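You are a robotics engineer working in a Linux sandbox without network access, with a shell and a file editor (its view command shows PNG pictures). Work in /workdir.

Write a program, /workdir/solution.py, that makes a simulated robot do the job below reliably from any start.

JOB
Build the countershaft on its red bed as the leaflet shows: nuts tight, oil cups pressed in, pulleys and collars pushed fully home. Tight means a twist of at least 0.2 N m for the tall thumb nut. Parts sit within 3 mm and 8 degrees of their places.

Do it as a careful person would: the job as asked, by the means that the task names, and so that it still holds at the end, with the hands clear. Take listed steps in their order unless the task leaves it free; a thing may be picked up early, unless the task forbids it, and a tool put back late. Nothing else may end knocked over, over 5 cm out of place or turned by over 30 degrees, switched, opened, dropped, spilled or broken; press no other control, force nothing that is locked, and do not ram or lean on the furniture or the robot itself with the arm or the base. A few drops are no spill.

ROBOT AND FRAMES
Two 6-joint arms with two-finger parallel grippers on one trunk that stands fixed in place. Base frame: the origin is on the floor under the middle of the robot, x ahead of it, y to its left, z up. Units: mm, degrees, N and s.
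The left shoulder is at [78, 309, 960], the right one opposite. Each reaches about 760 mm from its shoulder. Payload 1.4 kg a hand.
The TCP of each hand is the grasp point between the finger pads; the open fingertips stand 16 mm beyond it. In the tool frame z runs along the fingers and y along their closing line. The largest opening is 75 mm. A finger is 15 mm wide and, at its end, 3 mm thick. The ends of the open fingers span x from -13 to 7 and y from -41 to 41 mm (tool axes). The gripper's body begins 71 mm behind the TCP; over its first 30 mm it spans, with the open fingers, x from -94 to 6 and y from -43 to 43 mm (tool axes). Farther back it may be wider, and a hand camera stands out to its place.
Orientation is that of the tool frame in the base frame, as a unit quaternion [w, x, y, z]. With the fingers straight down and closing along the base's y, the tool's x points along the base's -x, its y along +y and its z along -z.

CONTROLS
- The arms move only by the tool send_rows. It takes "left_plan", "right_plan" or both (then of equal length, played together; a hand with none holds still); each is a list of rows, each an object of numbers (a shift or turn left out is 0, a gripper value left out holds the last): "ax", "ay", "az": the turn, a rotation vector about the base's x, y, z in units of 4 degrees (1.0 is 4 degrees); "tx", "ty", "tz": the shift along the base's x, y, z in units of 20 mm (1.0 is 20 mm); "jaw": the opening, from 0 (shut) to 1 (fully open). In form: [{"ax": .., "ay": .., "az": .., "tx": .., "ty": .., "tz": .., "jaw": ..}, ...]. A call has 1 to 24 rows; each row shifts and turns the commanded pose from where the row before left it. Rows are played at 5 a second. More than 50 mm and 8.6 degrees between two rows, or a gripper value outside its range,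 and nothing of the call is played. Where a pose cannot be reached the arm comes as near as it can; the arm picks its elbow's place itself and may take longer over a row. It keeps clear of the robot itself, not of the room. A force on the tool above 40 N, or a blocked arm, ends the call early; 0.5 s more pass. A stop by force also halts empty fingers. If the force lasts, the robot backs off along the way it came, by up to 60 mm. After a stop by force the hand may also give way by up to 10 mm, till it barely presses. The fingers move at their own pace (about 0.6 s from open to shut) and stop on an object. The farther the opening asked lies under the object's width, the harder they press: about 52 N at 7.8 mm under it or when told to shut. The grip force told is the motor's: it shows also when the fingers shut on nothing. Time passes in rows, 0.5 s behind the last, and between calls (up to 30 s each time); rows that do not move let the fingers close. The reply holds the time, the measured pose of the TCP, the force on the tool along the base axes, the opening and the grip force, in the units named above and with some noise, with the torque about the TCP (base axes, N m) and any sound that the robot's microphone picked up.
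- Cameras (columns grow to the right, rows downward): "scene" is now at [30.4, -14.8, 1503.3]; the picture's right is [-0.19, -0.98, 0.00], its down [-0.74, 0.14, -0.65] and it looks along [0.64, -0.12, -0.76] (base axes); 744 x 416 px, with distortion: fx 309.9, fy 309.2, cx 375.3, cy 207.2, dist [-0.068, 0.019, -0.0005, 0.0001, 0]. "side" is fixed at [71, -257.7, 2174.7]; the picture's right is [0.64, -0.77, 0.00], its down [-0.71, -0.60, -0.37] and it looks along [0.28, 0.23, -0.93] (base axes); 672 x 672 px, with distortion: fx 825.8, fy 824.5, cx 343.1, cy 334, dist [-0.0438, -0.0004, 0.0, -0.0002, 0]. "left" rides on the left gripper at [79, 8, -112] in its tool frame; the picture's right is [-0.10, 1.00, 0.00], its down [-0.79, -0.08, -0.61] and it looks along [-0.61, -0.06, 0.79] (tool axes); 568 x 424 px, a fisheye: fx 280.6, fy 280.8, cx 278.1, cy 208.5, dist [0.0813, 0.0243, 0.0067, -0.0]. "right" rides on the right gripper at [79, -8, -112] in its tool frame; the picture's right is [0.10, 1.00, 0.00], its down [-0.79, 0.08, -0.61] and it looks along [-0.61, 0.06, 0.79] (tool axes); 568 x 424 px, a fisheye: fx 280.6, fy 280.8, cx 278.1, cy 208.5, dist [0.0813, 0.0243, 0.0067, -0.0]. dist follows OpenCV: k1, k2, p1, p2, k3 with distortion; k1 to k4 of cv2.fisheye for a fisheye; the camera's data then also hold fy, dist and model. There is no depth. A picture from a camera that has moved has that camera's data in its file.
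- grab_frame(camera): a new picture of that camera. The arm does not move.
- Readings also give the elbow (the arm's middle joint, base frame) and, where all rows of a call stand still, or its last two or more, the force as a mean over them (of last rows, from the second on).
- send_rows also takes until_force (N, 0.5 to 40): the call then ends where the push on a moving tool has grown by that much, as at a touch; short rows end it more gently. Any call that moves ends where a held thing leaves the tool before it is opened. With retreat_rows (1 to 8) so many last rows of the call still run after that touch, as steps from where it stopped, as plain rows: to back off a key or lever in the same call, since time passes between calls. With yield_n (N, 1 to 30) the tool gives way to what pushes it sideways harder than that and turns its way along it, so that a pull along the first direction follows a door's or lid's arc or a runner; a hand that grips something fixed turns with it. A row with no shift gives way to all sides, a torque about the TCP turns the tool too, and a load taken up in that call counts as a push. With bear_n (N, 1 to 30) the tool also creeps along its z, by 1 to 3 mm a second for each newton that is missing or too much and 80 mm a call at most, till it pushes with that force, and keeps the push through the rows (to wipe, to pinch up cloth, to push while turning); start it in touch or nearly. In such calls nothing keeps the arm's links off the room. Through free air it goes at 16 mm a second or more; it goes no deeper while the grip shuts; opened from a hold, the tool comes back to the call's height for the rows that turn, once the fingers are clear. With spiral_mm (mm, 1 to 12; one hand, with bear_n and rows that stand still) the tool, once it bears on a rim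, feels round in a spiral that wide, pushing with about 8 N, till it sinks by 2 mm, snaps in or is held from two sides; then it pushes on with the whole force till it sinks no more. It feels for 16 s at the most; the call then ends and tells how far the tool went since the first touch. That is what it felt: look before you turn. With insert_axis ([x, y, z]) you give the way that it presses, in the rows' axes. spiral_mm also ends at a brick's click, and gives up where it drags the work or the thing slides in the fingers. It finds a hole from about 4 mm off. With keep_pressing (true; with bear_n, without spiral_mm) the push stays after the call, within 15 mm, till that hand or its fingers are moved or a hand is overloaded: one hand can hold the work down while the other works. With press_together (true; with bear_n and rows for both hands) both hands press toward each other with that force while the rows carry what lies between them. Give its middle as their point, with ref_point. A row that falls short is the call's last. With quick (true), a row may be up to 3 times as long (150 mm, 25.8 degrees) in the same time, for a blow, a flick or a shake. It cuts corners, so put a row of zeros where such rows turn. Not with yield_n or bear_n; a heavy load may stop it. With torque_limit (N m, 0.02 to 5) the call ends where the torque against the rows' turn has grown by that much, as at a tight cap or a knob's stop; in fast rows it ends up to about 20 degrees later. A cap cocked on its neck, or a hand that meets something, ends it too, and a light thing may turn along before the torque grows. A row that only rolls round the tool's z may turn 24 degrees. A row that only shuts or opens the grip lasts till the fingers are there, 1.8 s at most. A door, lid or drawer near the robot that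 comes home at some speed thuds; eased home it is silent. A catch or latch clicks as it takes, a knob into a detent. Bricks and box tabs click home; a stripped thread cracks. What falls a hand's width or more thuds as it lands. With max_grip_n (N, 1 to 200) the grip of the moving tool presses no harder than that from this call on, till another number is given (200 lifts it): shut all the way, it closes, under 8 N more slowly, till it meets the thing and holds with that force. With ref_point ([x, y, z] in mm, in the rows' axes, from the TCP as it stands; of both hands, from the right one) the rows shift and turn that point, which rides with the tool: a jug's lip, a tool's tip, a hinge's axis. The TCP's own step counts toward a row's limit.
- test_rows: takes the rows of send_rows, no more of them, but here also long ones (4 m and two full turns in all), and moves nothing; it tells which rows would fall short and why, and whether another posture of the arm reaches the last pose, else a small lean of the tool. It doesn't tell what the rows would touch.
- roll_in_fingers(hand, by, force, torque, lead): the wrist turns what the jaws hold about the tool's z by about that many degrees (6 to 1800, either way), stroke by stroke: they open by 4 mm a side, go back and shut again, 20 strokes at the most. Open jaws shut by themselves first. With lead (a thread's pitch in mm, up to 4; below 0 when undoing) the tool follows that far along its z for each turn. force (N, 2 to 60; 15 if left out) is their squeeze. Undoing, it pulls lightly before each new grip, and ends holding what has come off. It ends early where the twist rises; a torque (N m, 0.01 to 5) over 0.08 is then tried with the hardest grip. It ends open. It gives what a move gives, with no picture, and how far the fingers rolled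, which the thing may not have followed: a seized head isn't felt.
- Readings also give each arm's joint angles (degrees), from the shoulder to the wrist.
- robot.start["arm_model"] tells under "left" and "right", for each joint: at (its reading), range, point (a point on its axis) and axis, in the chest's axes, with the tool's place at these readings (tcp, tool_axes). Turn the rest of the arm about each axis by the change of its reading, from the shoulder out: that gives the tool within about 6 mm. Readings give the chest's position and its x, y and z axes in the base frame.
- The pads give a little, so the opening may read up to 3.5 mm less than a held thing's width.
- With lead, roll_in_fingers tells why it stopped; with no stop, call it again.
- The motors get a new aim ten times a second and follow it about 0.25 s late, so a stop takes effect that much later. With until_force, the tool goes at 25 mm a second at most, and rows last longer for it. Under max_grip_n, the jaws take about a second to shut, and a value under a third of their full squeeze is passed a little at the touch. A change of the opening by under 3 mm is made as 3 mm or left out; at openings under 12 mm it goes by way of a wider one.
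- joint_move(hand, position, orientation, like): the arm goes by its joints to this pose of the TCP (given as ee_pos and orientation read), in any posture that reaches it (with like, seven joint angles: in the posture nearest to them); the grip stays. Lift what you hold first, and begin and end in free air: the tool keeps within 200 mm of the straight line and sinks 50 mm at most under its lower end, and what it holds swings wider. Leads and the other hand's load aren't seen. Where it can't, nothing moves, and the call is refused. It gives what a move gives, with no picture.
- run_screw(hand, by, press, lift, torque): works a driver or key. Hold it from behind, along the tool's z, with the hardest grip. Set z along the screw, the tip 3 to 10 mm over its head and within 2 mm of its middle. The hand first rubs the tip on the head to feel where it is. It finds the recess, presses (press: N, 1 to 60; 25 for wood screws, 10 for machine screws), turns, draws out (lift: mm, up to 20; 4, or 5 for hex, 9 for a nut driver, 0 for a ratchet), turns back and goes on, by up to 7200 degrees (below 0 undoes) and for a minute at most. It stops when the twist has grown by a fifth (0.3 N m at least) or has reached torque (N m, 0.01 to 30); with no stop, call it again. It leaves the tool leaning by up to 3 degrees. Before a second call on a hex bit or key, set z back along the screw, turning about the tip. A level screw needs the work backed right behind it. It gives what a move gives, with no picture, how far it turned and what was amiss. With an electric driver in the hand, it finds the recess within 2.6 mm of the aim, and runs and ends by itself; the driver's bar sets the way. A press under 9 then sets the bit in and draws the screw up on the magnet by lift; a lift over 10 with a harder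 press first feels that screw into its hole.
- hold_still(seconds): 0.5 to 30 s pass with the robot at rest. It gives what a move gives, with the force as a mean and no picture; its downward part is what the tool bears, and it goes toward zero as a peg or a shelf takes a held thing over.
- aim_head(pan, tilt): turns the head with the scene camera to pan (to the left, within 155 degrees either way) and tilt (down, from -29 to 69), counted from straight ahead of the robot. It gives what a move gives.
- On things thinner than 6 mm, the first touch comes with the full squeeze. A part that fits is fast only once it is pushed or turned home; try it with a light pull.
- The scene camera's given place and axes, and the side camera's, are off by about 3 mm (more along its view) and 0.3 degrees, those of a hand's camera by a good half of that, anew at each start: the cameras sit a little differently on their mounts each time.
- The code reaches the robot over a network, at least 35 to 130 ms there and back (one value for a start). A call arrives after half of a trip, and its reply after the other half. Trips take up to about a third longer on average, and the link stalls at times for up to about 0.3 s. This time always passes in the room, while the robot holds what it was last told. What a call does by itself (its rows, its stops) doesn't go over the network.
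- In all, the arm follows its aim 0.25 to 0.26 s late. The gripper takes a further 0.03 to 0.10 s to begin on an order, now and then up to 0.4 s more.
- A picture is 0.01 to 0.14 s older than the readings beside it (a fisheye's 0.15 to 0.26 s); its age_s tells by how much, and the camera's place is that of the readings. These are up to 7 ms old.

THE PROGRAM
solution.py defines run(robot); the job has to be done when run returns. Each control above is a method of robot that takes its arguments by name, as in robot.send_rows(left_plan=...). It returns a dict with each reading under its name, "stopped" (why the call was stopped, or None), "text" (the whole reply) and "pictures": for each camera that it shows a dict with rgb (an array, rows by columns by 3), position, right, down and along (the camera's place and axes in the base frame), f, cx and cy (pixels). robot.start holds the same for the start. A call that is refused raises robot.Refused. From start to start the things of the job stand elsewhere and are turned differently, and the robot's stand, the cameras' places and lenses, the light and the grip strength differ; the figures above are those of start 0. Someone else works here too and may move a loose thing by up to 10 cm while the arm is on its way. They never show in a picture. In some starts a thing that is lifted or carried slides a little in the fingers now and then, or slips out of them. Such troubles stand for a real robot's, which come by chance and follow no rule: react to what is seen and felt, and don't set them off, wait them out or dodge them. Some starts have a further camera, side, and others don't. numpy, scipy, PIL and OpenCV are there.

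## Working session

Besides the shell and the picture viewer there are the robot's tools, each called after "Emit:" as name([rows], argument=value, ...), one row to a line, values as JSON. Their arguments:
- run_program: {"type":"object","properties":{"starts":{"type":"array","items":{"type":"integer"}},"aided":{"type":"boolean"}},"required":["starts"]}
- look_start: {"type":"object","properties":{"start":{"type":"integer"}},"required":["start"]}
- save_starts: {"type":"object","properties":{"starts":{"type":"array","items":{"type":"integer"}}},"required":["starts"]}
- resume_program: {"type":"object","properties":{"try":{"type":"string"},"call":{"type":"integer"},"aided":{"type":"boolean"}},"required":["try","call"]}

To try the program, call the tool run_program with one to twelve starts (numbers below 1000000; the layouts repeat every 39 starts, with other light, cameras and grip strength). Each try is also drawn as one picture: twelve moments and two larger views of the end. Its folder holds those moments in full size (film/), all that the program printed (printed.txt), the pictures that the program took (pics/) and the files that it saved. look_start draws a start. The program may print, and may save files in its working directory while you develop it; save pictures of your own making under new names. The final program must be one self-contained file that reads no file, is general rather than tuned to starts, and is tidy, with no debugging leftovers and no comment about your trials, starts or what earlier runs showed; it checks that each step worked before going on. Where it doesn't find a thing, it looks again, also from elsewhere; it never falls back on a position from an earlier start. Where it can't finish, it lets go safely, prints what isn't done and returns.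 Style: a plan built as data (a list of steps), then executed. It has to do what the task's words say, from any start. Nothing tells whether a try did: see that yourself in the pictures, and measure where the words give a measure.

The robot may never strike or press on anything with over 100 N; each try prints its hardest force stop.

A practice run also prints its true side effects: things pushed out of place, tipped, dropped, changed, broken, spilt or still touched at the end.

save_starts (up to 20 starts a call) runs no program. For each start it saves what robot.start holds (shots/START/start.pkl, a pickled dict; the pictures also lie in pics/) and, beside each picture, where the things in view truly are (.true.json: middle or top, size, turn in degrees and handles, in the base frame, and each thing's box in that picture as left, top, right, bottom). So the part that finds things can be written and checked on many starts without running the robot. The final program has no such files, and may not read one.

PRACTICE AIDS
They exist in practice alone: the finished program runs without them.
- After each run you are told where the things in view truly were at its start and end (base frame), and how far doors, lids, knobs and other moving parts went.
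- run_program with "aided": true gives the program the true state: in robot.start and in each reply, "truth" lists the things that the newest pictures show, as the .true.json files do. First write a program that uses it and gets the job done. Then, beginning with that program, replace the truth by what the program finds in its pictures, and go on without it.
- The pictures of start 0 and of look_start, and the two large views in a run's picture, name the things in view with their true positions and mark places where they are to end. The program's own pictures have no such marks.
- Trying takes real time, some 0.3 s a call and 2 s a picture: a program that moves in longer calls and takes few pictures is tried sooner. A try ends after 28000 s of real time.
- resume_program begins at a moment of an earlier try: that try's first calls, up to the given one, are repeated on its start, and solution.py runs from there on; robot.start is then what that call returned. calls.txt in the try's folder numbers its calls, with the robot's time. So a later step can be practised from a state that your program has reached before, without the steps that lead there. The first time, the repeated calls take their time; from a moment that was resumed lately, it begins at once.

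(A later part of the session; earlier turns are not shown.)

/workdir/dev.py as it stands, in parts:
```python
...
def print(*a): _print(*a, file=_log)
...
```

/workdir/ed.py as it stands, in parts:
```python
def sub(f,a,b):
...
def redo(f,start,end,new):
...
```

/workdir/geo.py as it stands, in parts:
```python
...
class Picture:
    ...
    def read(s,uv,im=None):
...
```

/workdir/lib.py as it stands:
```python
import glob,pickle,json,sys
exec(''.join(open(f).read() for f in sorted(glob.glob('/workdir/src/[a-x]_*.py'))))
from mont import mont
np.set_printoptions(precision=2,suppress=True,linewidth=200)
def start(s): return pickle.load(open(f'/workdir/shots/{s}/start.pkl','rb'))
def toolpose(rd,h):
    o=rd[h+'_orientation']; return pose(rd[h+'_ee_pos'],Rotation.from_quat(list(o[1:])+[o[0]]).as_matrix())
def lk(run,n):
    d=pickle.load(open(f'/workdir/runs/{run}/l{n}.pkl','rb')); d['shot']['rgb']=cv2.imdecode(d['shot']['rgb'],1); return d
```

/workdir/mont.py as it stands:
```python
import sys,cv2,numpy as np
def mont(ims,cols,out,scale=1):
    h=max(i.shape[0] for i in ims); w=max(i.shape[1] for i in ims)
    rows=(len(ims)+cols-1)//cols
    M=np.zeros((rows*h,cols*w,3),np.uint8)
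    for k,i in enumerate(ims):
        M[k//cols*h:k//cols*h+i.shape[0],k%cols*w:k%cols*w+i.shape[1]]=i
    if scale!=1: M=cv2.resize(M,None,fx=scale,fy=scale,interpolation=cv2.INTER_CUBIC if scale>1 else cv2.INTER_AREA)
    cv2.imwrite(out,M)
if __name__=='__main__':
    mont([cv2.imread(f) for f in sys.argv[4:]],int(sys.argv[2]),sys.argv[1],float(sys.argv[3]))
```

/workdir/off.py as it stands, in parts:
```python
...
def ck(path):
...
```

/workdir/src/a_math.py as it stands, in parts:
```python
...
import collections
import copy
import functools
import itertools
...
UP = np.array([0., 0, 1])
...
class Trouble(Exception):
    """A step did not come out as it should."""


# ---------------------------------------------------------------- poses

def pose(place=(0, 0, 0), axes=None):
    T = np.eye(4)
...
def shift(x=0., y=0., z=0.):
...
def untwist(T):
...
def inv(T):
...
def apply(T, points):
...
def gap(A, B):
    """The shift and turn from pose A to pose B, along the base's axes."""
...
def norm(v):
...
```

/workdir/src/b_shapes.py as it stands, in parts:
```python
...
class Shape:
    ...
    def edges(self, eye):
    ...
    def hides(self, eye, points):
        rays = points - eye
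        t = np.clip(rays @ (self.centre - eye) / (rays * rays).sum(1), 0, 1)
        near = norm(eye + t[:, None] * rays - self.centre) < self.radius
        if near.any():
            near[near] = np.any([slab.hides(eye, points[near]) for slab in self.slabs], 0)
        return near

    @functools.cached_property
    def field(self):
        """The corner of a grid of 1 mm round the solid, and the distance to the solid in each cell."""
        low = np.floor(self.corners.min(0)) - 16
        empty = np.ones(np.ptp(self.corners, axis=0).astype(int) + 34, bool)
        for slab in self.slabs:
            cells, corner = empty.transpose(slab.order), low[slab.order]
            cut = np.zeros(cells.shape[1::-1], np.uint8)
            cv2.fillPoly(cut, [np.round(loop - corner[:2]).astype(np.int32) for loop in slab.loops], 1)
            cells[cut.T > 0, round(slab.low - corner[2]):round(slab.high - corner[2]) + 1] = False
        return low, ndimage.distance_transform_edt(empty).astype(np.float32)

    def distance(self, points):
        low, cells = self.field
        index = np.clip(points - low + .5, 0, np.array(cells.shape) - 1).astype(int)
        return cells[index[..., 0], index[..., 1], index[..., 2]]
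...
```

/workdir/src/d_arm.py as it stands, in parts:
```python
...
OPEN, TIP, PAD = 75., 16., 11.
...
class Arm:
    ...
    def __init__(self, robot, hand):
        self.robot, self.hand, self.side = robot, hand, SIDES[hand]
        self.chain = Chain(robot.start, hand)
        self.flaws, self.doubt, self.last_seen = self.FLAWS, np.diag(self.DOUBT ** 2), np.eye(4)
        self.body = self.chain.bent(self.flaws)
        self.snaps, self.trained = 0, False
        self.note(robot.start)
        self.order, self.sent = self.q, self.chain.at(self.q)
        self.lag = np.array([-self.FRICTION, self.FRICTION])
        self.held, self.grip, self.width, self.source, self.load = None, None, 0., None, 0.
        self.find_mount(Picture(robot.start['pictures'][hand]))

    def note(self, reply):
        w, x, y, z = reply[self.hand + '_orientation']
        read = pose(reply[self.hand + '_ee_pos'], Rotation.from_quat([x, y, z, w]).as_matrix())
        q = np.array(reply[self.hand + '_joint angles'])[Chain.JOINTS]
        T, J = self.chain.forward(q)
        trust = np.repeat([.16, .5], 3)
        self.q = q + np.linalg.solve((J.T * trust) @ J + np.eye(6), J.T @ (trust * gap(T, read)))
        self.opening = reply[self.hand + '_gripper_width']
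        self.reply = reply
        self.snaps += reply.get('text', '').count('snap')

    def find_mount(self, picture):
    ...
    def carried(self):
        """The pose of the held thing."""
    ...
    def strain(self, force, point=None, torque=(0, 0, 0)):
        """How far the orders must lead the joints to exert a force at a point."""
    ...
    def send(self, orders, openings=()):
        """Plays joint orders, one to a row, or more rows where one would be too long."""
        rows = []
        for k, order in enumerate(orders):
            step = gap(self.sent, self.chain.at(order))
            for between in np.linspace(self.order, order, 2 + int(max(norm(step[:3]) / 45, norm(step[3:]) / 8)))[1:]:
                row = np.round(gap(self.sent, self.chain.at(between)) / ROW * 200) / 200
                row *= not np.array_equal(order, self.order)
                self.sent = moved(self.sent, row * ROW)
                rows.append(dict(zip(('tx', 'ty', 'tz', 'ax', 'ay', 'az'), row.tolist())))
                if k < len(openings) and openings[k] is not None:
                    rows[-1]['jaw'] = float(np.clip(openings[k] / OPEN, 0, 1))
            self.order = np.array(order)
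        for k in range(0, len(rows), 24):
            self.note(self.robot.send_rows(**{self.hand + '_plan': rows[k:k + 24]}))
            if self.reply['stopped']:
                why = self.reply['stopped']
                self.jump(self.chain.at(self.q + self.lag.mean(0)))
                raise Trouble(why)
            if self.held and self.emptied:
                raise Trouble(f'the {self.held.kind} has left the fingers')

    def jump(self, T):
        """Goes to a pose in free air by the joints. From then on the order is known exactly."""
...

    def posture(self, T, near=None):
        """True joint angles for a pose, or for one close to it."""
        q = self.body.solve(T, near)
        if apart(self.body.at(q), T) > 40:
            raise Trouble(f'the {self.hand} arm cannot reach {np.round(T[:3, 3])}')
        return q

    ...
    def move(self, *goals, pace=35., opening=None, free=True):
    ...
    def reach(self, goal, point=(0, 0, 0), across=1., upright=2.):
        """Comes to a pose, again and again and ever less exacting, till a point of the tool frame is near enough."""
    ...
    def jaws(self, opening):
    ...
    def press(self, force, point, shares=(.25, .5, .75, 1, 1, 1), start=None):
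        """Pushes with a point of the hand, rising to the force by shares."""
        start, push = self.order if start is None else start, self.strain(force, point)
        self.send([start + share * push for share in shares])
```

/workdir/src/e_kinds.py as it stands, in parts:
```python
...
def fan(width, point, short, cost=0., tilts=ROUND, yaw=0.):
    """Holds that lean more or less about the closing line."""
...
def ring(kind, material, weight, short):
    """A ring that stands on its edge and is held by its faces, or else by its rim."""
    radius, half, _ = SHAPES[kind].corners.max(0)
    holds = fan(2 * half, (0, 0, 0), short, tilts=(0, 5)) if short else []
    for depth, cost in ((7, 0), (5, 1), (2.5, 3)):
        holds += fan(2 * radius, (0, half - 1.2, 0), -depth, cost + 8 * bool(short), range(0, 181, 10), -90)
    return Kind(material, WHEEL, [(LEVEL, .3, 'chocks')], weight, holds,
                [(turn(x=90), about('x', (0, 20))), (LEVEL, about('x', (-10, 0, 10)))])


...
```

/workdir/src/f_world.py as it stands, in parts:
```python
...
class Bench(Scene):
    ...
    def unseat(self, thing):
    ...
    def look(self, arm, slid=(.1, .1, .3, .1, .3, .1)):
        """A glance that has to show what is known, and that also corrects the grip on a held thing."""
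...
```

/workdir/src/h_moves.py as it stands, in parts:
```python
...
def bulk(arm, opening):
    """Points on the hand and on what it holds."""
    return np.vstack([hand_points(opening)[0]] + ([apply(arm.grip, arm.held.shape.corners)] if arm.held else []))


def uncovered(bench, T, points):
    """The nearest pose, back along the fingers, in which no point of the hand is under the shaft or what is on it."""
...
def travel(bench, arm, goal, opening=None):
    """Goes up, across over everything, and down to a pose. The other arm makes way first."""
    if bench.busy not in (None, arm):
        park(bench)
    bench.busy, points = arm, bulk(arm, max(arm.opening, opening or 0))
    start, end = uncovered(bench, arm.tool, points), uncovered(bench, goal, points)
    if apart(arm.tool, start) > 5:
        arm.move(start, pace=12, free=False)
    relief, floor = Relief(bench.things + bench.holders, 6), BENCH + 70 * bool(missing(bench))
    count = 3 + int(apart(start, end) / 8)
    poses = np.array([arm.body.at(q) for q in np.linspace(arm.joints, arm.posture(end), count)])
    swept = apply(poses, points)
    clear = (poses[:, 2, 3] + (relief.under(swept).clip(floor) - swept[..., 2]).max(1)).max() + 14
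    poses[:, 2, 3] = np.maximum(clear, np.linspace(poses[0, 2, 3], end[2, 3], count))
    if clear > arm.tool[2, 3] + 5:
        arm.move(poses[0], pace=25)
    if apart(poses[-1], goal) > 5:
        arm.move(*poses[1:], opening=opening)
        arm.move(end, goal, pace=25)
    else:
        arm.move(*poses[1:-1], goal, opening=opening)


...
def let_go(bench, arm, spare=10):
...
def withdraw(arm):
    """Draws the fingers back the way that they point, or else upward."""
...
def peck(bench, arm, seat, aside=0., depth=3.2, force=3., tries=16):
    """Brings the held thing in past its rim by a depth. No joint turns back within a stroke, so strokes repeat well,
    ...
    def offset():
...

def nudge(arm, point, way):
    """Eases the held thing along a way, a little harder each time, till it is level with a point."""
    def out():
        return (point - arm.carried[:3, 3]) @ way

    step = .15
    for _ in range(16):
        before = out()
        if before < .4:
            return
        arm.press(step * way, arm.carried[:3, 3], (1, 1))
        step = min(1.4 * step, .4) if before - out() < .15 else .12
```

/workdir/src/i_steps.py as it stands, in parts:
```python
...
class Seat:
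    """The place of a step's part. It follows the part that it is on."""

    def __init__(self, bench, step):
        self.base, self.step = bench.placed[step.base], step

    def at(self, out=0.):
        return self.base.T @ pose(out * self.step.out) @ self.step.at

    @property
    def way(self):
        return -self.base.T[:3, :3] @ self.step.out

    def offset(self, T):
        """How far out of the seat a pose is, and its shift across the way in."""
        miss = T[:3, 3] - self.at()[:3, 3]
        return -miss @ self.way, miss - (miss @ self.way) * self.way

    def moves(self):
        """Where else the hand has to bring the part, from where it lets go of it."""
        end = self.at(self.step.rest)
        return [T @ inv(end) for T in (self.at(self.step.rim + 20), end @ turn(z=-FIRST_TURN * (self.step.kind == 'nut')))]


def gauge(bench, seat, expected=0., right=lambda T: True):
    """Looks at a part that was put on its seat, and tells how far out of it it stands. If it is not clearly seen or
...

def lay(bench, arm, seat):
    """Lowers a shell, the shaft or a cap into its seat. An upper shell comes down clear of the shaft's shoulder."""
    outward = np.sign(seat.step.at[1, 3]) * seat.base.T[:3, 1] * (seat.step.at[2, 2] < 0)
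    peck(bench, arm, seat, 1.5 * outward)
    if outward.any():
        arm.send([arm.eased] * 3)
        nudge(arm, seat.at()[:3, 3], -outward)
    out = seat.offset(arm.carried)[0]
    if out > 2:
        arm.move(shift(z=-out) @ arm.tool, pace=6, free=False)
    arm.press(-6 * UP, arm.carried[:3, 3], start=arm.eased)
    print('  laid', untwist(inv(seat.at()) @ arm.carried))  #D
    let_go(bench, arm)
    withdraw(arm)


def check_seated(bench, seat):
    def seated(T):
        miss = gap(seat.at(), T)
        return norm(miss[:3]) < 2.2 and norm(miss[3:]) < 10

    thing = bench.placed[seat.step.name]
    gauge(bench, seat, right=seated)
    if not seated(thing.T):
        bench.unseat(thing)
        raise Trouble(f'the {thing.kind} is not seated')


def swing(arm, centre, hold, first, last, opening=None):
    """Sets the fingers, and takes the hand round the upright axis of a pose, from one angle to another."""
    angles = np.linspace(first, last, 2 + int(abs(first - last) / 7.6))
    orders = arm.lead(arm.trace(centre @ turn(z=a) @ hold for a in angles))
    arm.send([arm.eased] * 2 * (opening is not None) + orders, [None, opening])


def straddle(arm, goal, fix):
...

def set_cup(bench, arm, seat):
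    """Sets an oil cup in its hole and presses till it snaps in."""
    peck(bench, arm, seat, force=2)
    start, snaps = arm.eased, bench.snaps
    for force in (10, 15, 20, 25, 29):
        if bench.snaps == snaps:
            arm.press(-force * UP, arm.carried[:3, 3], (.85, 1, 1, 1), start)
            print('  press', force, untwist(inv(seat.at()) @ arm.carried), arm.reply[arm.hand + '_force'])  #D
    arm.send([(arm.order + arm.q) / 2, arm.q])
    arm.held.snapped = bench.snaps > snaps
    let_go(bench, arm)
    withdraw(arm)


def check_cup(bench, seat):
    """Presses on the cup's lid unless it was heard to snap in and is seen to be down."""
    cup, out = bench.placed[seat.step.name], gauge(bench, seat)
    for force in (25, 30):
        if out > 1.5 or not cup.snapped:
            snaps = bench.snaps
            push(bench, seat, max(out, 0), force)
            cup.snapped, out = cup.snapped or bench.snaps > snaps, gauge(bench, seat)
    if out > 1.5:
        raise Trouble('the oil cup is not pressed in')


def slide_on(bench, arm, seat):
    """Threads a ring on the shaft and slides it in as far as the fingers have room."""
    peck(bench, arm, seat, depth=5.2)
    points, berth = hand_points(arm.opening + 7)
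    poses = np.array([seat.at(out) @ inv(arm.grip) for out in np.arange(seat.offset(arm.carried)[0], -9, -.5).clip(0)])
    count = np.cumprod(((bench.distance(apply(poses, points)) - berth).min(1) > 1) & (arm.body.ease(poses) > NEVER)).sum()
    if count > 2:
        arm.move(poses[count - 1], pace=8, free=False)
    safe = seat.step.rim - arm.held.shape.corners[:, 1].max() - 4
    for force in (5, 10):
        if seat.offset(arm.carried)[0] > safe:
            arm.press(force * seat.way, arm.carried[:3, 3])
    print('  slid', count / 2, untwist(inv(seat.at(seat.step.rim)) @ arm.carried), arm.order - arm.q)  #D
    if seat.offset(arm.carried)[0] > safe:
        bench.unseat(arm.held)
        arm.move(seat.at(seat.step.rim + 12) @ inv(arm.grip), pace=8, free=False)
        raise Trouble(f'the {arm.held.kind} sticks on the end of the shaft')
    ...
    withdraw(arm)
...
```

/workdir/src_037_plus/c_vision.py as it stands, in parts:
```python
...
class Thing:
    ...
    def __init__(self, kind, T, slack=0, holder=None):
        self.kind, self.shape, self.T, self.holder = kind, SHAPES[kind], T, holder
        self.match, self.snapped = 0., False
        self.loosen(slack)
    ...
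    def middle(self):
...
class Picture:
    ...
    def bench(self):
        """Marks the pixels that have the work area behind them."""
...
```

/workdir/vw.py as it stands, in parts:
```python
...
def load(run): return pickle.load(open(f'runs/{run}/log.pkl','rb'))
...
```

```bash
cd /workdir && for d in runs/044_*; do echo "$d: " $(egrep "^==|  air|  peck" $d/log.txt | awk '/^==/{printf "| %s ", substr($3,1,3)} /air/{printf "%s ", $2} /peck/{printf "(%s) ", $3}'); done; cat > t40.py <<'E'
from off import *
import glob,os
np.set_printoptions(precision=2,suppress=True,linewidth=200)
for f in ['stock','s0','s1','s2','s3','s4','s5','t270']:
    b=ck('runs/044_start3/%s.ck'%f)
    for a in b.arms.values(): print(f,a.hand[0],'mid',a.lag.mean(0),'half',(a.lag[1]-a.lag[0])/2)
E
python3 t40.py
```

```text
runs/044_start3:  | low 0.7 -1.6 -1.4 -2.7 (-8.0) | low -2.8 -1.9 (-7.9) | lef 0.4 0.0 (-7.0) | upp -6.3 3.2 3.1 3.8 1.4 1.3 (-4.2) | upp 1.0 -4.6 (-5.1) | cap 0.0 -4.0 (-8.7) | cap 0.6 -1.0 (-12.7) | cap -0.2 -0.1 -2.4 (-13.1) | cap 0.4 -0.1 -1.9 (-14.0) | cap -0.0 -0.3 -0.6 (-10.2) | cap 0.6 -0.5 -0.9 (-10.6) | cap 0.0 -2.4 (-8.9) | cap
runs/044_start4:  | low 1.1 1.5 (-9.1) | low 0.4 -0.5 2.4 -0.5 (-6.1) | rig 0.7 -1.4 -1.4 (-6.9) | upp 4.8 (-5.3) | upp -0.3 -2.4 -1.2 1.1 (-6.6) | cap 0.9 0.8 (-12.4) | cap 0.6 0.3 (-11.2) | rea 3.8 (-6.5) | fro 5.2 (-7.0) | rea 3.6 (-6.7) | fro 1.0 0.9 1.9 2.2 (-6.4) | oil 1.2 4.5 5.5 (-5.2) | oil 0.3 -0.7 3.5 (-5.7) | spa 6.2 4.1 4.8 4.6 4.7 (-28.5) | vee 0.6 0.2 1.2 (-11.4) | fla 3.2 3.6 (-18.6) | col 3.4 2.3 (-15.3) | col 2.7 4.2 3.5 3.5 3.3 5.0 3.5 3.8 (-16.6)
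runs/044_start40:  | low 2.6 (-8.7) | low 3.9 (-6.0) | rig -0.8 1.5 (-6.7) | upp 0.0 1.9 1.6 (-5.2) | upp 5.4 (-5.2) | cap 0.0 -1.1 -1.0 (-13.7) | cap 0.8 -0.2 (-11.4) | rea 1.7 3.7 (-6.6) | fro 2.6 (-6.9) | rea 5.7 (-0.1) 7.1 (-6.7) | fro 6.2 (-6.7) | oil 0.6 4.1 (-5.3) | oil 7.1 6.0 (-5.2)
runs/044_start57:  | low 2.6 (-6.5) | low 2.5 2.3 (-6.2) | lef -0.4 0.7 (-6.4) | upp 4.2 (-6.0) | upp 2.1 (-6.6) | cap | cap 0.8 -0.9 (-14.0) | cap | cap 0.4 0.2 -1.5 (-10.8) | rea 3.9 4.4 (-6.8) | fro 6.0 (-6.9) | rea 4.0 3.3 (-6.5) | fro 3.0 (-6.5) | oil 0.9 (-4.7) | oil -1.0 2.1 3.4 (-5.8) | spa | spa | spa | spa 4.4 4.4 (-19.3) | vee 7.1 7.0 6.9 (-15.9) | fla 3.6 3.9 (-12.8) | col 4.5 5.2 (-14.9) | col 3.8 (-9.2)
runs/044_start6:  | low 2.1 3.1 (-11.0) | low 1.8 3.1 (-9.4) | lef | lef | lef | lef | lef | lef | lef | lef
runs/044_start64:  | low 0.7 1.1 (-7.5) | low -2.2 3.8 3.3 2.7 (-1.7) 2.8 3.3 2.8 (-8.1) | rig -0.0 -2.4 -0.3 (-6.8) | upp 0.6 2.4 (-5.6) | upp -0.3 -2.2 4.1 1.4 (-4.9) | cap 0.4 -1.7 (-10.6) | cap 0.8 -0.5 (-10.8) | rea 1.7 (-6.7) | fro 5.6 0.1 (-6.9) | rea 5.3 5.7 (-0.2) 3.9 3.0 (-6.9) | fro 4.0 (-6.8) | oil 3.9 (-5.5) | oil 4.3 (-5.2) | spa 8.4 6.2 4.1 5.7 4.6 (-2.5) 6.1 (-2.4) 5.5 (-2.2) 4.8 (-4.5) 5.5 (-2.1) 5.3 (-2.0) 5.1 (-26.6) | vee 0.6 0.6 -0.4 (-13.2) | fla 4.5 4.1 3.9 (-20.0) | col 6.0 (-14.6) | col 4.0 (-3.8) 4.8 5.3 4.5 (-4.1) 4.6 (-17.6)
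runs/044_start69:  | low 1.4 0.7 (-7.3) | low 1.7 0.6 (-7.4) | lef -0.1 1.0 (-7.2) | upp 3.1 6.2 (-6.1) | upp 3.2 (-6.4) | cap -1.1 0.0 0.5 0.0 -3.7 (-11.3) | cap 0.5 0.1 -0.1 (-10.5) | rea 6.6 (-6.8) | fro 3.5 (-7.0) | rea 2.1 4.8 2.7 (-0.1) 4.9 3.5 (-6.7) | fro 3.3 (-6.5) | oil 1.1 2.7 4.1 (-5.3) | oil -0.6 3.3 (-4.5) | spa 3.1 (-16.5) | vee 3.0 1.9 3.1 (-16.2) | fla 4.8 4.8 (-16.0) | col 4.5 (-14.1) | col 4.4 4.0 (-16.4)
runs/044_start8:  | low 0.0 1.8 3.2 (-6.1) | low 3.9 (-7.2) | lef | lef | lef | lef | lef | lef | lef | lef
stock l mid [-0.02  0.02  0.01 -0.13 -0.02 -0.  ] half [0.25 1.02 0.69 0.51 0.41 0.39]
stock r mid [ 0.03 -0.04 -0.16  0.01 -0.02  0.01] half [0.29 1.08 0.65 0.53 0.39 0.44]
s0 l mid [-0.09 -0.05  0.16 -0.26 -0.02 -0.04] half [0.27 0.93 0.78 0.6  0.41 0.36]
s0 r mid [ 0.04  0.01 -0.16  0.02  0.02 -0.01] half [0.28 1.04 0.65 0.53 0.42 0.42]
s1 l mid [-0.09 -0.04  0.1  -0.22 -0.01 -0.04] half [0.27 0.91 0.69 0.62 0.41 0.36]
s1 r mid [ 0.02 -0.   -0.15 -0.08  0.05 -0.06] half [0.27 0.99 0.75 0.63 0.43 0.42]
s2 l mid [-0.02 -0.13 -0.1  -0.21  0.02 -0.04] half [0.27 1.01 0.75 0.58 0.43 0.36]
s2 r mid [ 0.02  0.09 -0.22 -0.07  0.01 -0.04] half [0.27 0.93 0.67 0.64 0.46 0.41]
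s3 l mid [-0.01 -0.08 -0.24 -0.09  0.05 -0.05] half [0.27 0.94 0.65 0.5  0.45 0.35]
s3 r mid [ 0.02  0.09 -0.22 -0.07  0.01 -0.04] half [0.27 0.93 0.67 0.64 0.46 0.41]
s4 l mid [-0.02 -0.08 -0.19 -0.11  0.04 -0.09] half [0.27 0.95 0.67 0.48 0.45 0.38]
s4 r mid [ 0.01  0.19 -0.53  0.13  0.06 -0.03] half [0.26 0.95 0.75 0.68 0.49 0.41]
s5 l mid [-0.02 -0.15 -0.24 -0.1   0.07 -0.02] half [0.27 0.97 0.6  0.39 0.46 0.42]
s5 r mid [ 0.02  0.17 -0.35  0.03  0.06 -0.01] half [0.26 0.96 0.75 0.61 0.48 0.41]
t270 l mid [-0.03 -0.11 -0.2  -0.16  0.07  0.01] half [0.27 0.95 0.64 0.35 0.47 0.4 ]
t270 r mid [-0.   -0.02 -0.27 -0.06  0.03 -0.04] half [0.21 0.95 0.76 0.58 0.51 0.37]
```

```bash
cd /workdir && cat > t40.py <<'E'
from off import *
import glob,os,re
np.set_printoptions(precision=1,suppress=True,linewidth=200)
for r in ['044_start40','044_start57','037_start5','044_start64','044_start4']:
    b=ck('runs/%s/s10.ck'%r); last=None; out={}
    for l in open('runs/%s/log.txt'%r):
        m=re.match(r'  look (\d+)',l)
        if m: last=int(m[1])
        if l.startswith('  press'): out[last]=float(l.split()[1])
        if l.startswith('  push ') and r.endswith('40'): out[137]=25
    for n,f in out.items():
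        d=lk(r,n); a=b.arms[d['hand']]; a.q=d['q']
        for F in {f,25}:
            s=a.strain(-F*UP,apply(a.body.at(a.q),(0,0,12))); g=gap(a.chain.at(a.q),a.chain.at(a.q+s))
            print(r,n,d['hand'],F,'used' if F==f else '', 'q',a.q,'s',s,round(norm(g[:3])),round(norm(g[3:])))
E
python3 t40.py; grep "twist" runs/044_start4/log.txt | head -3; grep -B8 -A1 "missed the spacer" runs/044_start57/log.txt | sed 's/ \+/ /g' | cut -c1-170 | grep -v CHECK; grep -A9 "== left spacer" runs/044_start57/log.txt | tail -10 | sed 's/ \+/ /g' | cut -c1-170;  grep -h -A7 "== left spacer" runs/0[34][47]_start*/log.txt | grep opening
```

```text
044_start40 128 left 25  q [23.1 57.2 54.3 32.5 97.7 11.9] s [ 0.2 10.6  6.6 17.3 -1.9 -0.1] 198 35
044_start40 128 left 15.0 used q [23.1 57.2 54.3 32.5 97.7 11.9] s [ 0.1  6.4  4.  10.4 -1.2 -0.1] 123 21
044_start40 135 right 25  q [24.3 59.3 59.3 10.2 91.   5.7] s [ 0.1 11.5  7.5 24.8 -0.7 -0. ] 260 44
044_start40 135 right 20.0 used q [24.3 59.3 59.3 10.2 91.   5.7] s [ 0.1  9.2  6.  19.9 -0.6 -0. ] 213 35
044_start40 137 right 25 used q [24.2 52.  59.3 20.2 91.1  5.5] s [ 0.1 11.1  7.4 23.5 -0.8  0. ] 238 42
044_start57 142 left 25.0 used q [18.8 58.8 56.7 17.8 90.5  5. ] s [ 0.1 11.3  7.2 22.5 -0.1 -0.2] 241 41
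044_start57 149 right 25  q [ 26.6  62.5  43.9  34.6  78.2 -12.2] s [ 0.1 10.8  6.6 16.4  2.7 -0. ] 201 34
044_start57 149 right 15.0 used q [ 26.6  62.5  43.9  34.6  78.2 -12.2] s [ 0.1  6.5  3.9  9.8  1.6 -0. ] 125 20
037_start5 167 left 25.0 used q [20.5 60.7 51.4 24.7 95.   5.4] s [ 0.1 11.2  7.1 20.9 -1.3  0.1] 229 39
037_start5 206 right 25  q [ 22.9  56.6  57.3  24.9  62.6 -27.4] s [ 0.1 10.6  6.6 17.4  6.4  0. ] 206 35
037_start5 206 right 20.0 used q [ 22.9  56.6  57.3  24.9  62.6 -27.4] s [ 0.1  8.4  5.3 13.9  5.1  0. ] 168 28
044_start64 130 left 25  q [ 23.5  54.4  56.9  34.7 100.6  20.8] s [ 0.1 10.1  6.3 14.3 -2.9 -0.1] 179 31
044_start64 130 left 20.0 used q [ 23.5  54.4  56.9  34.7 100.6  20.8] s [ 0.1  8.1  5.  11.5 -2.3 -0.1] 146 25
044_start64 137 right 25  q [24.8 60.5 60.7  4.3 87.9 -0.6] s [ 0.1 11.7  7.6 26.7  0.2  0.1] 275 46
044_start64 137 right 20.0 used q [24.8 60.5 60.7  4.3 87.9 -0.6] s [ 0.1  9.4  6.1 21.4  0.2  0.1] 225 37
044_start4 126 left 25  q [23.6 53.  61.  31.9 89.8  4.5] s [ 0.  10.2  6.4 15.7 -0.8  0.1] 183 32
044_start4 126 left 15.0 used q [23.6 53.  61.  31.9 89.8  4.5] s [ 0.   6.1  3.8  9.4 -0.5  0.1] 114 19
044_start4 133 right 25  q [24.3 59.3 48.8 36.7 88.5  4.2] s [ 0.1 10.5  6.4 15.2  0.   0. ] 187 32
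044_start4 133 right 20.0 used q [24.3 59.3 48.8 36.7 88.5  4.2] s [ 0.1  8.4  5.1 12.1  0.   0. ] 153 26
   twist [0.04, 0.01, 0.03] 23.2
   twist [0.02, -0.01, 0.05] 23.6
   twist [-0.08, 0.18, 0.04] 23.2
 gauge oil cup 0.7 0.7 [ 0.1 0.32 0.47 -0.94 0.27 0.06]
== left spacer left score -5.5 [465.47 349.91 764.77] z [-0. 0.17 -0.98] [ 0.73 -0.25 -0.63] stop None c 985 t 1990.8
 look 151 c988 l m0.72 d [ 1.6 -1.8 1.5 -0.7 -0.2 0.1] p 1.0
 found 0.69 [-0.1 -0.1 -0. -0. -0. 0. ] 0.69 [-0.1 -0.1 -0. -0. -0. 0. ]
 look 152 c990 l m0.65 d [-0.1 0.4 -0.6 -0.1 -0. -0. ] p -1.0
 take spacer [ 0.8 0.7 -0.3 0.2 0. -0. ] c 991
 look 153 c993 l m0.64 d [ 0.3 0. 0.7 -0.1 0.1 0.1] p -1.0
left spacer: the fingers missed the spacer
--
 cand spacer 1.35 [466.1 349.9 764.5] [0. 0. 1.] 0 
 cand spacer 1.34 [465.9 349.8 764.8] [-0. 0. 1.] 0 
== left spacer left score -5.9 [465.88 349.83 764.77] z [ 0. 0.34 -0.94] [ 0.69 -0.02 -0.72] stop None c 1003 t 2025.7
 look 156 c1005 l m0.72 d [ 1.3 -1.4 0.6 -0.1 -0.1 0. ] p -0.6
 found 0.71 [-0. 0. 0. -0.1 0. 0.4] 0.71 [-0. 0. 0. -0.1 0. 0.4]
 look 157 c1007 l m0.69 d [-0.1 0.7 -0.6 0. 0. -0.1] p -1.0
 take spacer [-0.3 0.4 0.6 0. -0. 0.2] c 1008
 look 158 c1010 l m0.70 d [-0.3 0.3 -0.4 -0.1 -0.1 -0.1] p -1.0
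left spacer: the fingers missed the spacer
--
 cand spacer 1.34 [466.1 349.5 764.5] [-0. -0. 1.] 0 
 cand spacer 1.33 [466. 349.5 764.8] [-0. -0. 1.] 0 
== left spacer left score -6.1 [465.88 349.55 764.77] z [-0. 0.17 -0.98] [ 0.73 -0.25 -0.63] stop None c 1020 t 2054.6
 look 161 c1022 l m0.72 d [ 0.7 -0.4 -0.1 -0. -0.2 0.1] p -1.0
 found 0.69 [-0.1 0. -0. -0. 0. -0.5] 0.68 [-0.2 0. -0. -0. 0. 1. ]
 look 162 c1024 l m0.66 d [-0.2 -0.5 -0.3 -0.1 0.1 -0.1] p -1.0
 take spacer [-0.2 -0.3 0. 0. -0.1 0.2] c 1025
 look 163 c1027 l m0.67 d [ 0.3 0.2 0.2 0.1 -0. -0. ] p -0.8
left spacer: the fingers missed the spacer
== left spacer left score -5.9 [466.02 349.62 764.47] z [ 0. -0. -1.] [ 0.74 -0.45 -0.5 ] stop None c 1037 t 2083.5
 look 166 c1039 l m0.75 d [ 0.9 -0.3 -0.1 0. -0.1 0.1] p -1.0
 found 0.72 [-0.2 0.1 -0. -0. -0. -0.5] 0.72 [-0.2 0.1 -0. -0. -0. -0.5]
 look 167 c1041 l m0.71 d [-0.3 -0.2 -0.7 -0.1 0.1 -0. ] p -0.7
 take spacer [ 0.8 -0.3 -1. 0.3 -0.1 -0.2] c 1041
 look 168 c1043 l m0.74 d [ 0.3 -0.3 -0.1 -0.1 -0.1 -0. ] p -0.6
 opening 25.0 49.8 off [ 0.3 -0.3 0.8 -0. -0.4 0.3]
 held 0.58 [ 0.1 0. -0. -0. 0. -0. ] true-est [0.4 0.1 1.5] 3
 look 169 c1045 l m0.77 d [-0.3 1.5 -0. 0. -0.1 0.1] p -1.0
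 grip 0.68 0.66 [ 1.8 -0.1 -3. 0. 2.4 -0. ]
  opening 24.6 51.5 off [ 2.   0.2 -0.2 -0.1 -0.1 -0. ]
  opening 24.6 50.2 off [ 0.7 -0.4 -0.1  0.3  0.1  0. ]
  opening 24.6 59.0 off [ 0.   0.4  0.2 -0.3 -0.  -0.2]
  opening 24.7 54.1 off [ 0.4  0.   1.  -0.2 -0.1  0.1]
  opening 25.0 53.9 off [-0.8  0.2 -0.2 -0.2 -0.   0. ]
  opening 25.0 49.5 off [-0.4 -0.7  0.5  0.5  0.1  0.1]
  opening 25.0 49.8 off [ 0.3 -0.3  0.8 -0.  -0.4  0.3]
  opening 25.1 60.1 off [ 0.7 -0.6  0.4  0.5 -0.4  0.4]
  opening 24.7 59.2 off [-1.7  0.1  0.7 -0.3 -0.3  0.1]
```

```bash
cd /workdir && cat > t40.py <<'E'
from off import *
for n in (152,153,154,158,163,168,169):
    d=lk('044_start57',n); print(n,d['opening'],d['reply']['left_finger_force'],[(x['centre'],x['yaw'],x['tilt']) for x in d['truth'] if 'spacer' in x['name']])
import glob
for f in sorted(glob.glob('runs/044_start4/l*.pkl'),key=lambda f:int(f.split('/l')[1][:-4]))[14:80]:
    d=pickle.load(open(f,'rb')); print(d['opening'],end=' ')
E
python3 t40.py; python3 mont.py v/m.jpg 2 0.5 runs/044_start57/o152.jpg runs/044_start57/o153.jpg runs/044_start57/o163.jpg runs/044_start57/o168.jpg
```

```text
152 40.0 0.0 [([465.0, 348.0, 765.0], -90.0, 2)]
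153 31.0 49.8 [([464.0, 348.0, 765.0], -90.0, 2)]
154 75.0 0.0 [([464.0, 348.0, 765.0], -90.0, 2)]
158 31.1 50.1 [([465.0, 348.0, 765.0], -90.0, 2)]
163 31.0 49.4 [([465.0, 348.0, 765.0], -90.0, 4)]
168 25.0 49.8 [([464.0, 348.0, 766.0], -90.0, 3)]
169 25.0 50.0 [([464.0, 348.0, 795.0], -90.0, 3)]
34.7 34.7 34.7 34.7 44.6 49.0 49.0 34.7 34.7 34.7 34.7 44.6 37.6 37.6 23.2 23.2 23.2 23.2 33.3 48.8 48.8 34.6 34.6 34.6 34.6 44.6 48.2 48.2 34.6 34.6 34.6 34.6 44.5 41.6 41.6 27.9 27.9 27.9 27.9 38.0 41.6 41.6 27.7 27.7 27.7 27.7 37.8 38.0 38.0 23.6 23.6 23.6 23.6 36.5 36.4 36.2 36.4 36.2 36.4 36.4 75.1 39.1 39.1 23.6 23.6 23.6 
```

View /workdir/v/m.jpg

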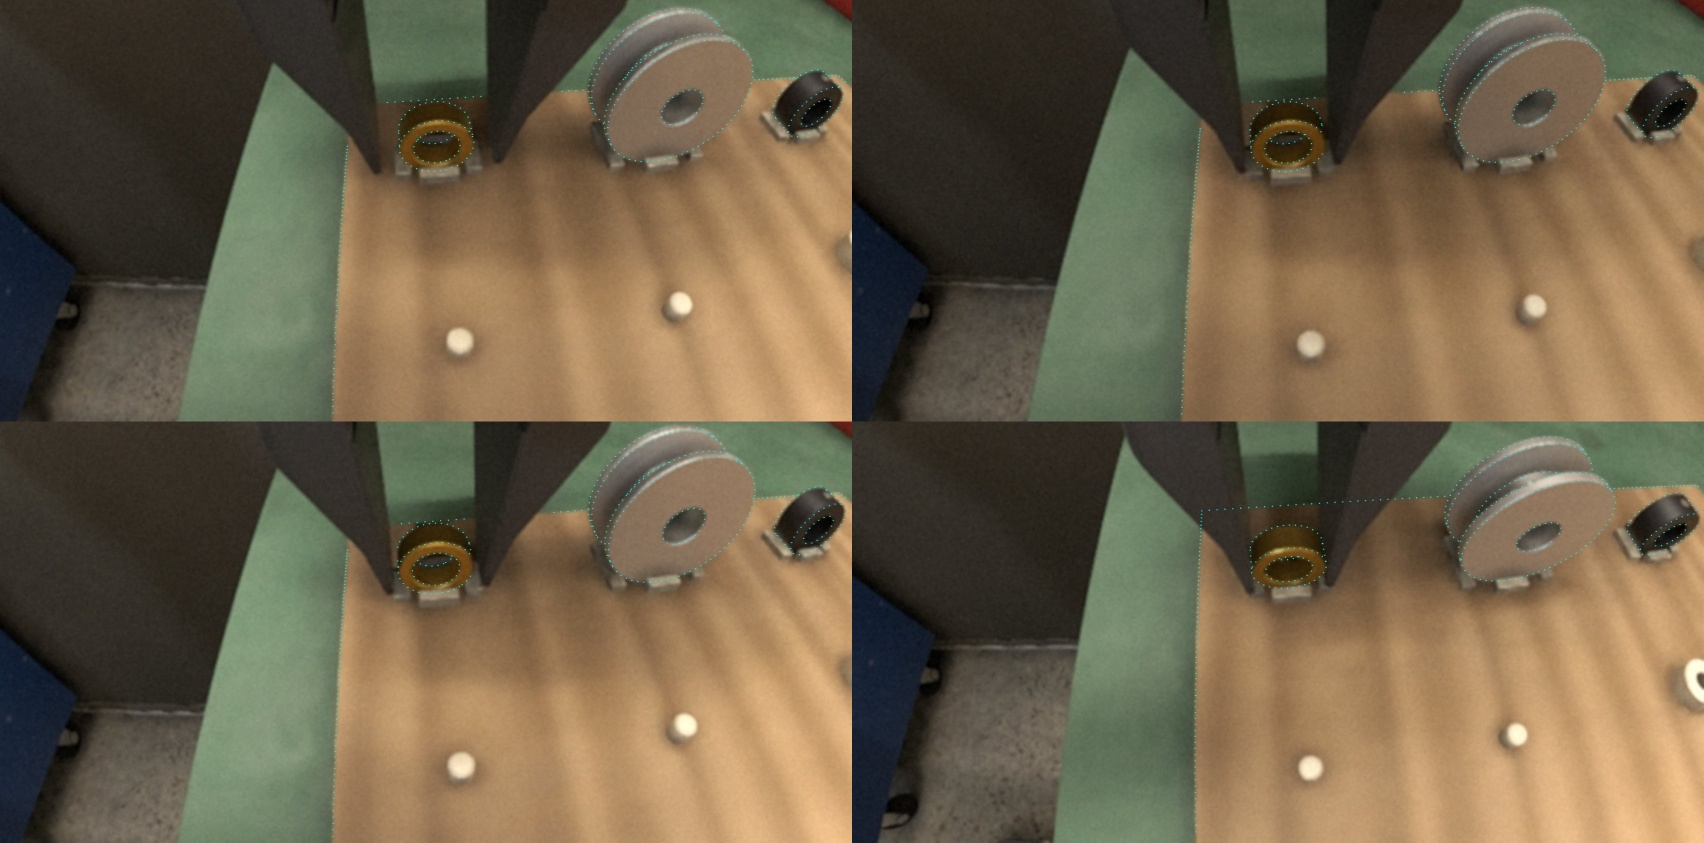

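```bash
cd /workdir && cat > t40.py <<'E'
from off import *
np.set_printoptions(precision=1,suppress=True,linewidth=200)
for n in range(109,135):
    d=lk('044_start3',n); print(n,d['hand'][0],'%.2f'%d['match'],d['tool'][:3,3].round(),d['q'].round(),d['order']-d['q'])
E
python3 t40.py
```

```text
109 r 0.72 [601. -47. 841.] [26. 54. 61. 28. 98. 21.] [ 0.2 -0.3 -0.  -0.3 -0.4 -0.2]
110 r 0.61 [587. -48. 856.] [27. 57. 49. 42. 98. 13.] [ 0.2 -1.2  0.9 -0.7  0.4 -0.3]
111 r 0.60 [609. -13. 856.] [ 30.  62.  44.  37. 100.  14.] [ 0.2 -0.7  1.7 -0.4  0.2 -0.3]
112 r 0.71 [526.  -8. 844.] [34. 53. 60. 41. 97. 16.] [ 0.1  1.   0.7 -0.6 -0.3 -0.3]
113 r 0.61 [ 610. -129.  847.] [18. 55. 57. 38. 95.  9.] [ 0.3  0.3  0.5 -0.5 -0.2  0.4]
114 r 0.68 [ 545. -124.  845.] [21. 54. 55. 54. 93. 10.] [ 0.4 -1.5  0.4  0.1 -0.5  0.7]
115 l 0.65 [621. 139. 851.] [17. 56. 55. 37. 90. -3.] [ 0.3 -0.7  1.9 -1.2  0.   0.2]
116 l 0.68 [543. 124. 844.] [21. 55. 55. 55. 93.  8.] [ 0.3 -2.1  2.1 -1.1  0.1  0.5]
117 r 0.82 [439.  -2. 848.] [38. 50. 61. 57. 94. 19.] [ 0.1  1.4 -1.4  0.6  0.4  0.1]
118 r 0.78 [ 458. -119.  844.] [24. 50. 65. 64. 90. 11.] [-0.3 -0.8 -0.2  0.7 -0.5 -0.4]
119 r 0.64 [ 638. -243.  842.] [ 6. 61. 45. 47. 91.  3.] [-0.2  0.7 -0.3  0.1  0.4 -0.3]
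120 r 0.65 [ 549. -240.  843.] [ 7. 54. 55. 59. 91.  4.] [ 0.2 -1.  -0.2  0.7 -0.3  0.3]
121 l 0.77 [465. 116. 846.] [25. 51. 61. 65. 90. 10.] [ 0.3 -0.5  1.2 -0.3  0.4  0.1]
122 r 0.77 [ 459. -240.  846.] [ 9. 41. 79. 58. 90.  4.] [ 0.3  0.8 -0.7  0.4  0.5  0.1]
123 l 0.70 [638. 242. 845.] [ 7. 62. 42. 48. 92.  1.] [ 0.2 -0.3  1.5 -1.   0.   0.3]
124 l 0.72 [554. 240. 846.] [ 8. 55. 54. 59. 91.  1.] [ 0.3 -2.3  2.3 -0.8 -0.5  0.2]
125 r 0.65 [ 635. -359.  841.] [-6. 63. 42. 49. 89. -3.] [ 0.3  0.2  0.6 -0.1  0.5  0.5]
126 r 0.70 [ 550. -360.  843.] [-7. 55. 54. 60. 90. -4.] [-0.3 -1.7  1.1 -0.3  0.3 -0.4]
127 l 0.81 [467. 240. 846.] [ 9. 42. 77. 58. 90.  2.] [ 0.5 -0.9  1.4 -0.4  0.4  0.6]
128 r 0.76 [ 460. -360.  847.] [-8. 41. 79. 58. 90. -4.] [ 0.2  1.  -0.9  0.8  0.6  0.3]
129 l 0.77 [640. 358. 848.] [-5. 62. 43. 48. 89. -5.] [ 0.1 -0.6  2.1 -0.9 -0.1  0.2]
130 l 0.73 [555. 362. 848.] [-7. 55. 54. 59. 90. -6.] [-0.3 -2.9  3.3 -1.5  0.  -0.4]
131 l 0.80 [462. 363. 848.] [-8. 41. 79. 58. 91. -7.] [-0.4 -2.3  2.1 -1.1 -0.1 -0.4]
132 l 0.76 [616. 473. 857.] [-18.  54.  55.  38.  86. -11.] [-0.4 -0.9  2.5 -1.9 -0.6 -0.4]
133 l 0.80 [543. 478. 848.] [-20.  53.  56.  54.  88. -13.] [-0.5 -2.4  2.7 -1.6 -0.2 -0.6]
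134 l 0.85 [462. 483. 849.] [-24.  50.  64.  65.  91. -14.] [-0.5 -2.5  2.6 -1.1  0.1 -0.4]
```

```bash
cd /workdir && grep -h '^   !' runs/044_*/log.txt | sed 's/[0-9]\+/N/g' | sort | uniq -c | sort -rn | cut -c1-330; awk '/look 114 /,/look 117 /' runs/044_start3/log.txt | cut -c1-250 | grep -v cand
```

```text
     80    ! send_rows ['stops so far: N']
      9    ! send_rows ['heard: snap']
      8    ! joint_move ['stops so far: N']
      7    ! send_rows ['stops so far: N', 'stopped in row N (right hand): the arm was blocked (hand on something outside); the commanded pose is now the measured one']
      7    ! aim_head ['stops so far: N']
      1    ! send_rows ['stopped in row N (right hand): the held thing left the tool; the commanded pose is now the measured one']
      1    ! send_rows ['stopped in row N (left hand): the held thing left the tool; the commanded pose is now the measured one']
      1    ! send_rows ['heard: snap', 'stops so far: N', 'stopped in row N (right hand): the arm was blocked; the commanded pose is now the measured one']
  look 114 c492 r m0.68 d [ 0.8  0.6  0.5  0.1 -0.   0. ] p 1.0
  look 115 c495 l m0.65 d [ 0.2  0.7  0.5 -0.  -0.1  0.1] p 1.0
  look 116 c497 l m0.68 d [ 0.  -0.   0.1 -0.  -0.2 -0. ] p 1.0
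  look 117 c500 r m0.82 d [ 1.7 -0.1  0.1 -0.1 -0.3  0.1] p 0.8
```

```bash
cd /workdir && cat ed.py && rm -rf src_044 && cp -r src src_044 && cat > e1.py <<'E'
from ed import *
sub('b','''    @functools.cached_property
    def field(self):''','''    @functools.cached_property
    def points(self):
        """Points all along the edges."""
        ends = self.corners[np.vstack([self.sharp, self.smooth[:, :2]]).T]
        return np.unique(np.linspace(*ends, 9).reshape(-1, 3).round(), axis=0)

    @functools.cached_property
    def field(self):''')
sub('h','arm.held.shape.corners)] if arm.held','arm.held.shape.points)] if arm.held')
# blocked
sub('a','''    """A step did not come out as it should."""
''','''    """A step did not come out as it should."""


class Blocked(Trouble):
    """The robot gave up a move because the arm stayed too far behind its order."""
''')
sub('d','''                raise Trouble(why)''','''                raise (Blocked if 'blocked' in why else Trouble)(why)''')
sub('d','''        """Pushes with a point of the hand, rising to the force by shares."""
        start, push = self.order if start is None else start, self.strain(force, point)
        self.send([start + share * push for share in shares])''','''        """Pushes with a point of the hand, rising to the force by shares, or as far as the robot will."""
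        start, push = self.order if start is None else start, self.strain(force, point)
        with contextlib.suppress(Blocked):
            self.send([start + share * push for share in shares])''')
sub('a','import copy\n','import contextlib\nimport copy\n')
sub('d','''    def posture(self''','''    def recentre(self):
        """Gives the order anew if the lag has become lopsided, as it does when the robot has cut rows short."""
        if (np.abs(self.lag.mean(0)) > .8 * self.FRICTION).any():
            print('  recentre', self.lag.mean(0))  #D
            self.lag -= self.lag.mean(0)
            self.jump(self.chain.at(self.q + self.sag))

    def posture(self''')
sub('d','self.jump(self.chain.at(self.q + self.lag.mean(0)))','self.jump(self.chain.at(self.q))')
sub('h','''    start, end = uncovered(bench, arm.tool, points), uncovered(bench, goal, points)
''','''    arm.recentre()
    start, end = uncovered(bench, arm.tool, points), uncovered(bench, goal, points)
''')
sub('e','fan(2 * radius, (0, half - 1.2, 0), -depth,','fan(2 * radius, (0, half - 1.2, 0), -min(depth, radius - 8),')
# centring
s=open('src/h_moves.py').read(); s=s[:s.index('\n\ndef nudge')]; open('src/h_moves.py','w').write(s)
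redo('i','def lay(','def swing(','''def lay(bench, arm, seat):
    """Lowers a shell, the shaft or a cap into its seat. An upper shell comes down clear of the shaft's shoulder,
    and the outer finger then shoves it to the middle."""
    outward = np.sign(seat.step.at[1, 3]) * seat.base.T[:3, 1] * (seat.step.at[2, 2] < 0)
    peck(bench, arm, seat, 1.5 * outward)
    out = seat.offset(arm.carried)[0]
    if out > 2:
        arm.move(shift(z=-out) @ arm.tool, pace=6, free=False)
    arm.press(-6 * UP, arm.carried[:3, 3], start=arm.eased)
    print('  laid', untwist(inv(seat.at()) @ arm.carried))  #D
    let_go(bench, arm, 12)
    if outward.any():
        arm.reach(pose(-2 * outward) @ seat.at() @ inv(arm.grip), (0, 0, TIP), 1.3, 1.3)
        arm.send([arm.eased] * 3)
        bench.look(arm)
        print('  shove', untwist(inv(seat.at()) @ arm.carried))  #D
        arm.jaws(arm.width + 2 * abs(seat.offset(arm.carried)[1] @ outward) + .5)
        print('  shoved', untwist(inv(seat.at()) @ arm.carried), arm.opening)  #D
        arm.jaws(arm.width + 14)
    withdraw(arm)


def check_seated(bench, seat):
    def seated(T):
        miss = untwist(inv(seat.at()) @ T)
        return norm(miss[:3] * (1, 1 + (thing.kind == 'shell'), 1)) < 2.4 and norm(miss[3:]) < 10

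    thing = bench.placed[seat.step.name]
    gauge(bench, seat, right=seated)
    if not seated(thing.T):
        bench.unseat(thing)
        raise Trouble(f'the {thing.kind} is not seated')


''')
redo('i','def set_cup(','def slide_on(','''def set_cup(bench, arm, seat):
    """Sets an oil cup in its hole and presses till it snaps in."""
    peck(bench, arm, seat, force=2)
    start = arm.eased
    for force in (10, 15, 20, 25, 29):
        if not bench.heard_snap(seat.at()):
            arm.press(-force * UP, arm.carried[:3, 3], (.85, 1, 1, 1), start)
            print('  press', force, untwist(inv(seat.at()) @ arm.carried), arm.reply[arm.hand + '_force'])  #D
    arm.send([(arm.order + arm.q) / 2, arm.q])
    let_go(bench, arm)
    withdraw(arm)


def check_cup(bench, seat):
    """Presses on the cup's lid unless it was heard to snap in and is seen to be down."""
    out = gauge(bench, seat)
    for force in (25, 30):
        if out > 1.5 or not bench.heard_snap(seat.at()):
            push(bench, seat, max(out, 0), force)
            out = gauge(bench, seat)
    if out > 1.5:
        raise Trouble('the oil cup is not pressed in')


''')
sub('c','self.match, self.snapped = 0., False','self.match = 0.')
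sub('f','''    @property
    def snaps(self):
        return sum(arm.snaps for arm in self.arms.values())
''','''    def heard_snap(self, T):
        """Whether something has snapped while a hand was at a pose."""
        return any(norm(place - T[:3, 3]) < 55 for arm in self.arms.values() for place in arm.snaps)
''')
sub('d','self.snaps, self.trained = 0, False','self.snaps, self.trained = [], False')
sub('d',"        self.snaps += reply.get('text', '').count('snap')\n","        if 'snap' in reply.get('text', ''):\n            self.snaps.append(self.body.at(self.q)[:3, 3])\n")
E
python3 e1.py; grep -n "snaps\|snapped" src/*.py; cat lib.py | head -20
```

```text
def sub(f,a,b):
    f='/workdir/src/'+f; import glob; f,=glob.glob(f+'*')
    s=open(f).read(); assert s.count(a)==1,(f,a,s.count(a)); open(f,'w').write(s.replace(a,b))
def redo(f,start,end,new):
    f='/workdir/src/'+f; import glob; f,=glob.glob(f+'*')
    s=open(f).read(); assert s.count(start)==1,(start,s.count(start)); i=s.index(start); j=s.index(end,i+1) if end else len(s); open(f,'w').write(s[:i]+new+s[j:])
src/d_arm.py:40:        self.snaps, self.trained = [], False
src/d_arm.py:57:            self.snaps.append(self.body.at(self.q)[:3, 3])
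src/f_world.py:135:        """Whether something has snapped while a hand was at a pose."""
src/f_world.py:136:        return any(norm(place - T[:3, 3]) < 55 for arm in self.arms.values() for place in arm.snaps)
src/i_steps.py:208:    """Sets an oil cup in its hole and presses till it snaps in."""
import glob,pickle,json,sys
exec(''.join(open(f).read() for f in sorted(glob.glob('/workdir/src/[a-x]_*.py'))))
from mont import mont
np.set_printoptions(precision=2,suppress=True,linewidth=200)
def start(s): return pickle.load(open(f'/workdir/shots/{s}/start.pkl','rb'))
def toolpose(rd,h):
    o=rd[h+'_orientation']; return pose(rd[h+'_ee_pos'],Rotation.from_quat(list(o[1:])+[o[0]]).as_matrix())
def lk(run,n):
    d=pickle.load(open(f'/workdir/runs/{run}/l{n}.pkl','rb')); d['shot']['rgb']=cv2.imdecode(d['shot']['rgb'],1); return d
```

```bash
cd /workdir && grep "left the" runs/*/printed.txt | cut -c1-150 | sed 's/printed.txt:TROUBLE//; s/stopped in //; s/; the comm.*//'
```

```text
runs/012_start0/printed.txt:   ! send_rows ['heard: thud', 'row 7 (left hand): the held thing left the tool
runs/012_start0/printed.txt:<run_path>.Trouble: the left arm was stopped: row 7 (left hand): the held thing left the tool
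runs/022_start0/printed.txt:<run_path>.Trouble: the right arm was stopped: row 6 (right hand): the held thing left the tool
runs/028_start2/ shaft the left arm was stopped: row 6 (left hand): the held thing left the tool
runs/028_start25/ right rear nut the right arm was stopped: row 6 (right hand): the held thing left the tool
runs/029_start25/ right lower shell the right arm was stopped: row 5 (right hand): the held thing left the tool; the com
runs/030_start1/ left rear nut c 314 look 70 row 4 (left hand): the held thing left the tool
runs/037_start18/ right rear nut c 516 look 105 row 6 (right hand): the held thing left the tool
runs/037_start18/ right rear nut c 539 look 111 row 9 (right hand): the held thing left the tool
runs/037_start25/ left upper shell c 142 look 38 row 4 (left hand): the held thing left the tool
runs/042_start1/printed.txt:<run_path>.Trouble: row 3 (left hand): the held thing left the tool
runs/044_start3/ right cap c 471 look 109 row 5 (right hand): the held thing left the tool
runs/044_start8/ shaft c 320 look 72 row 6 (left hand): the held thing left the tool
```

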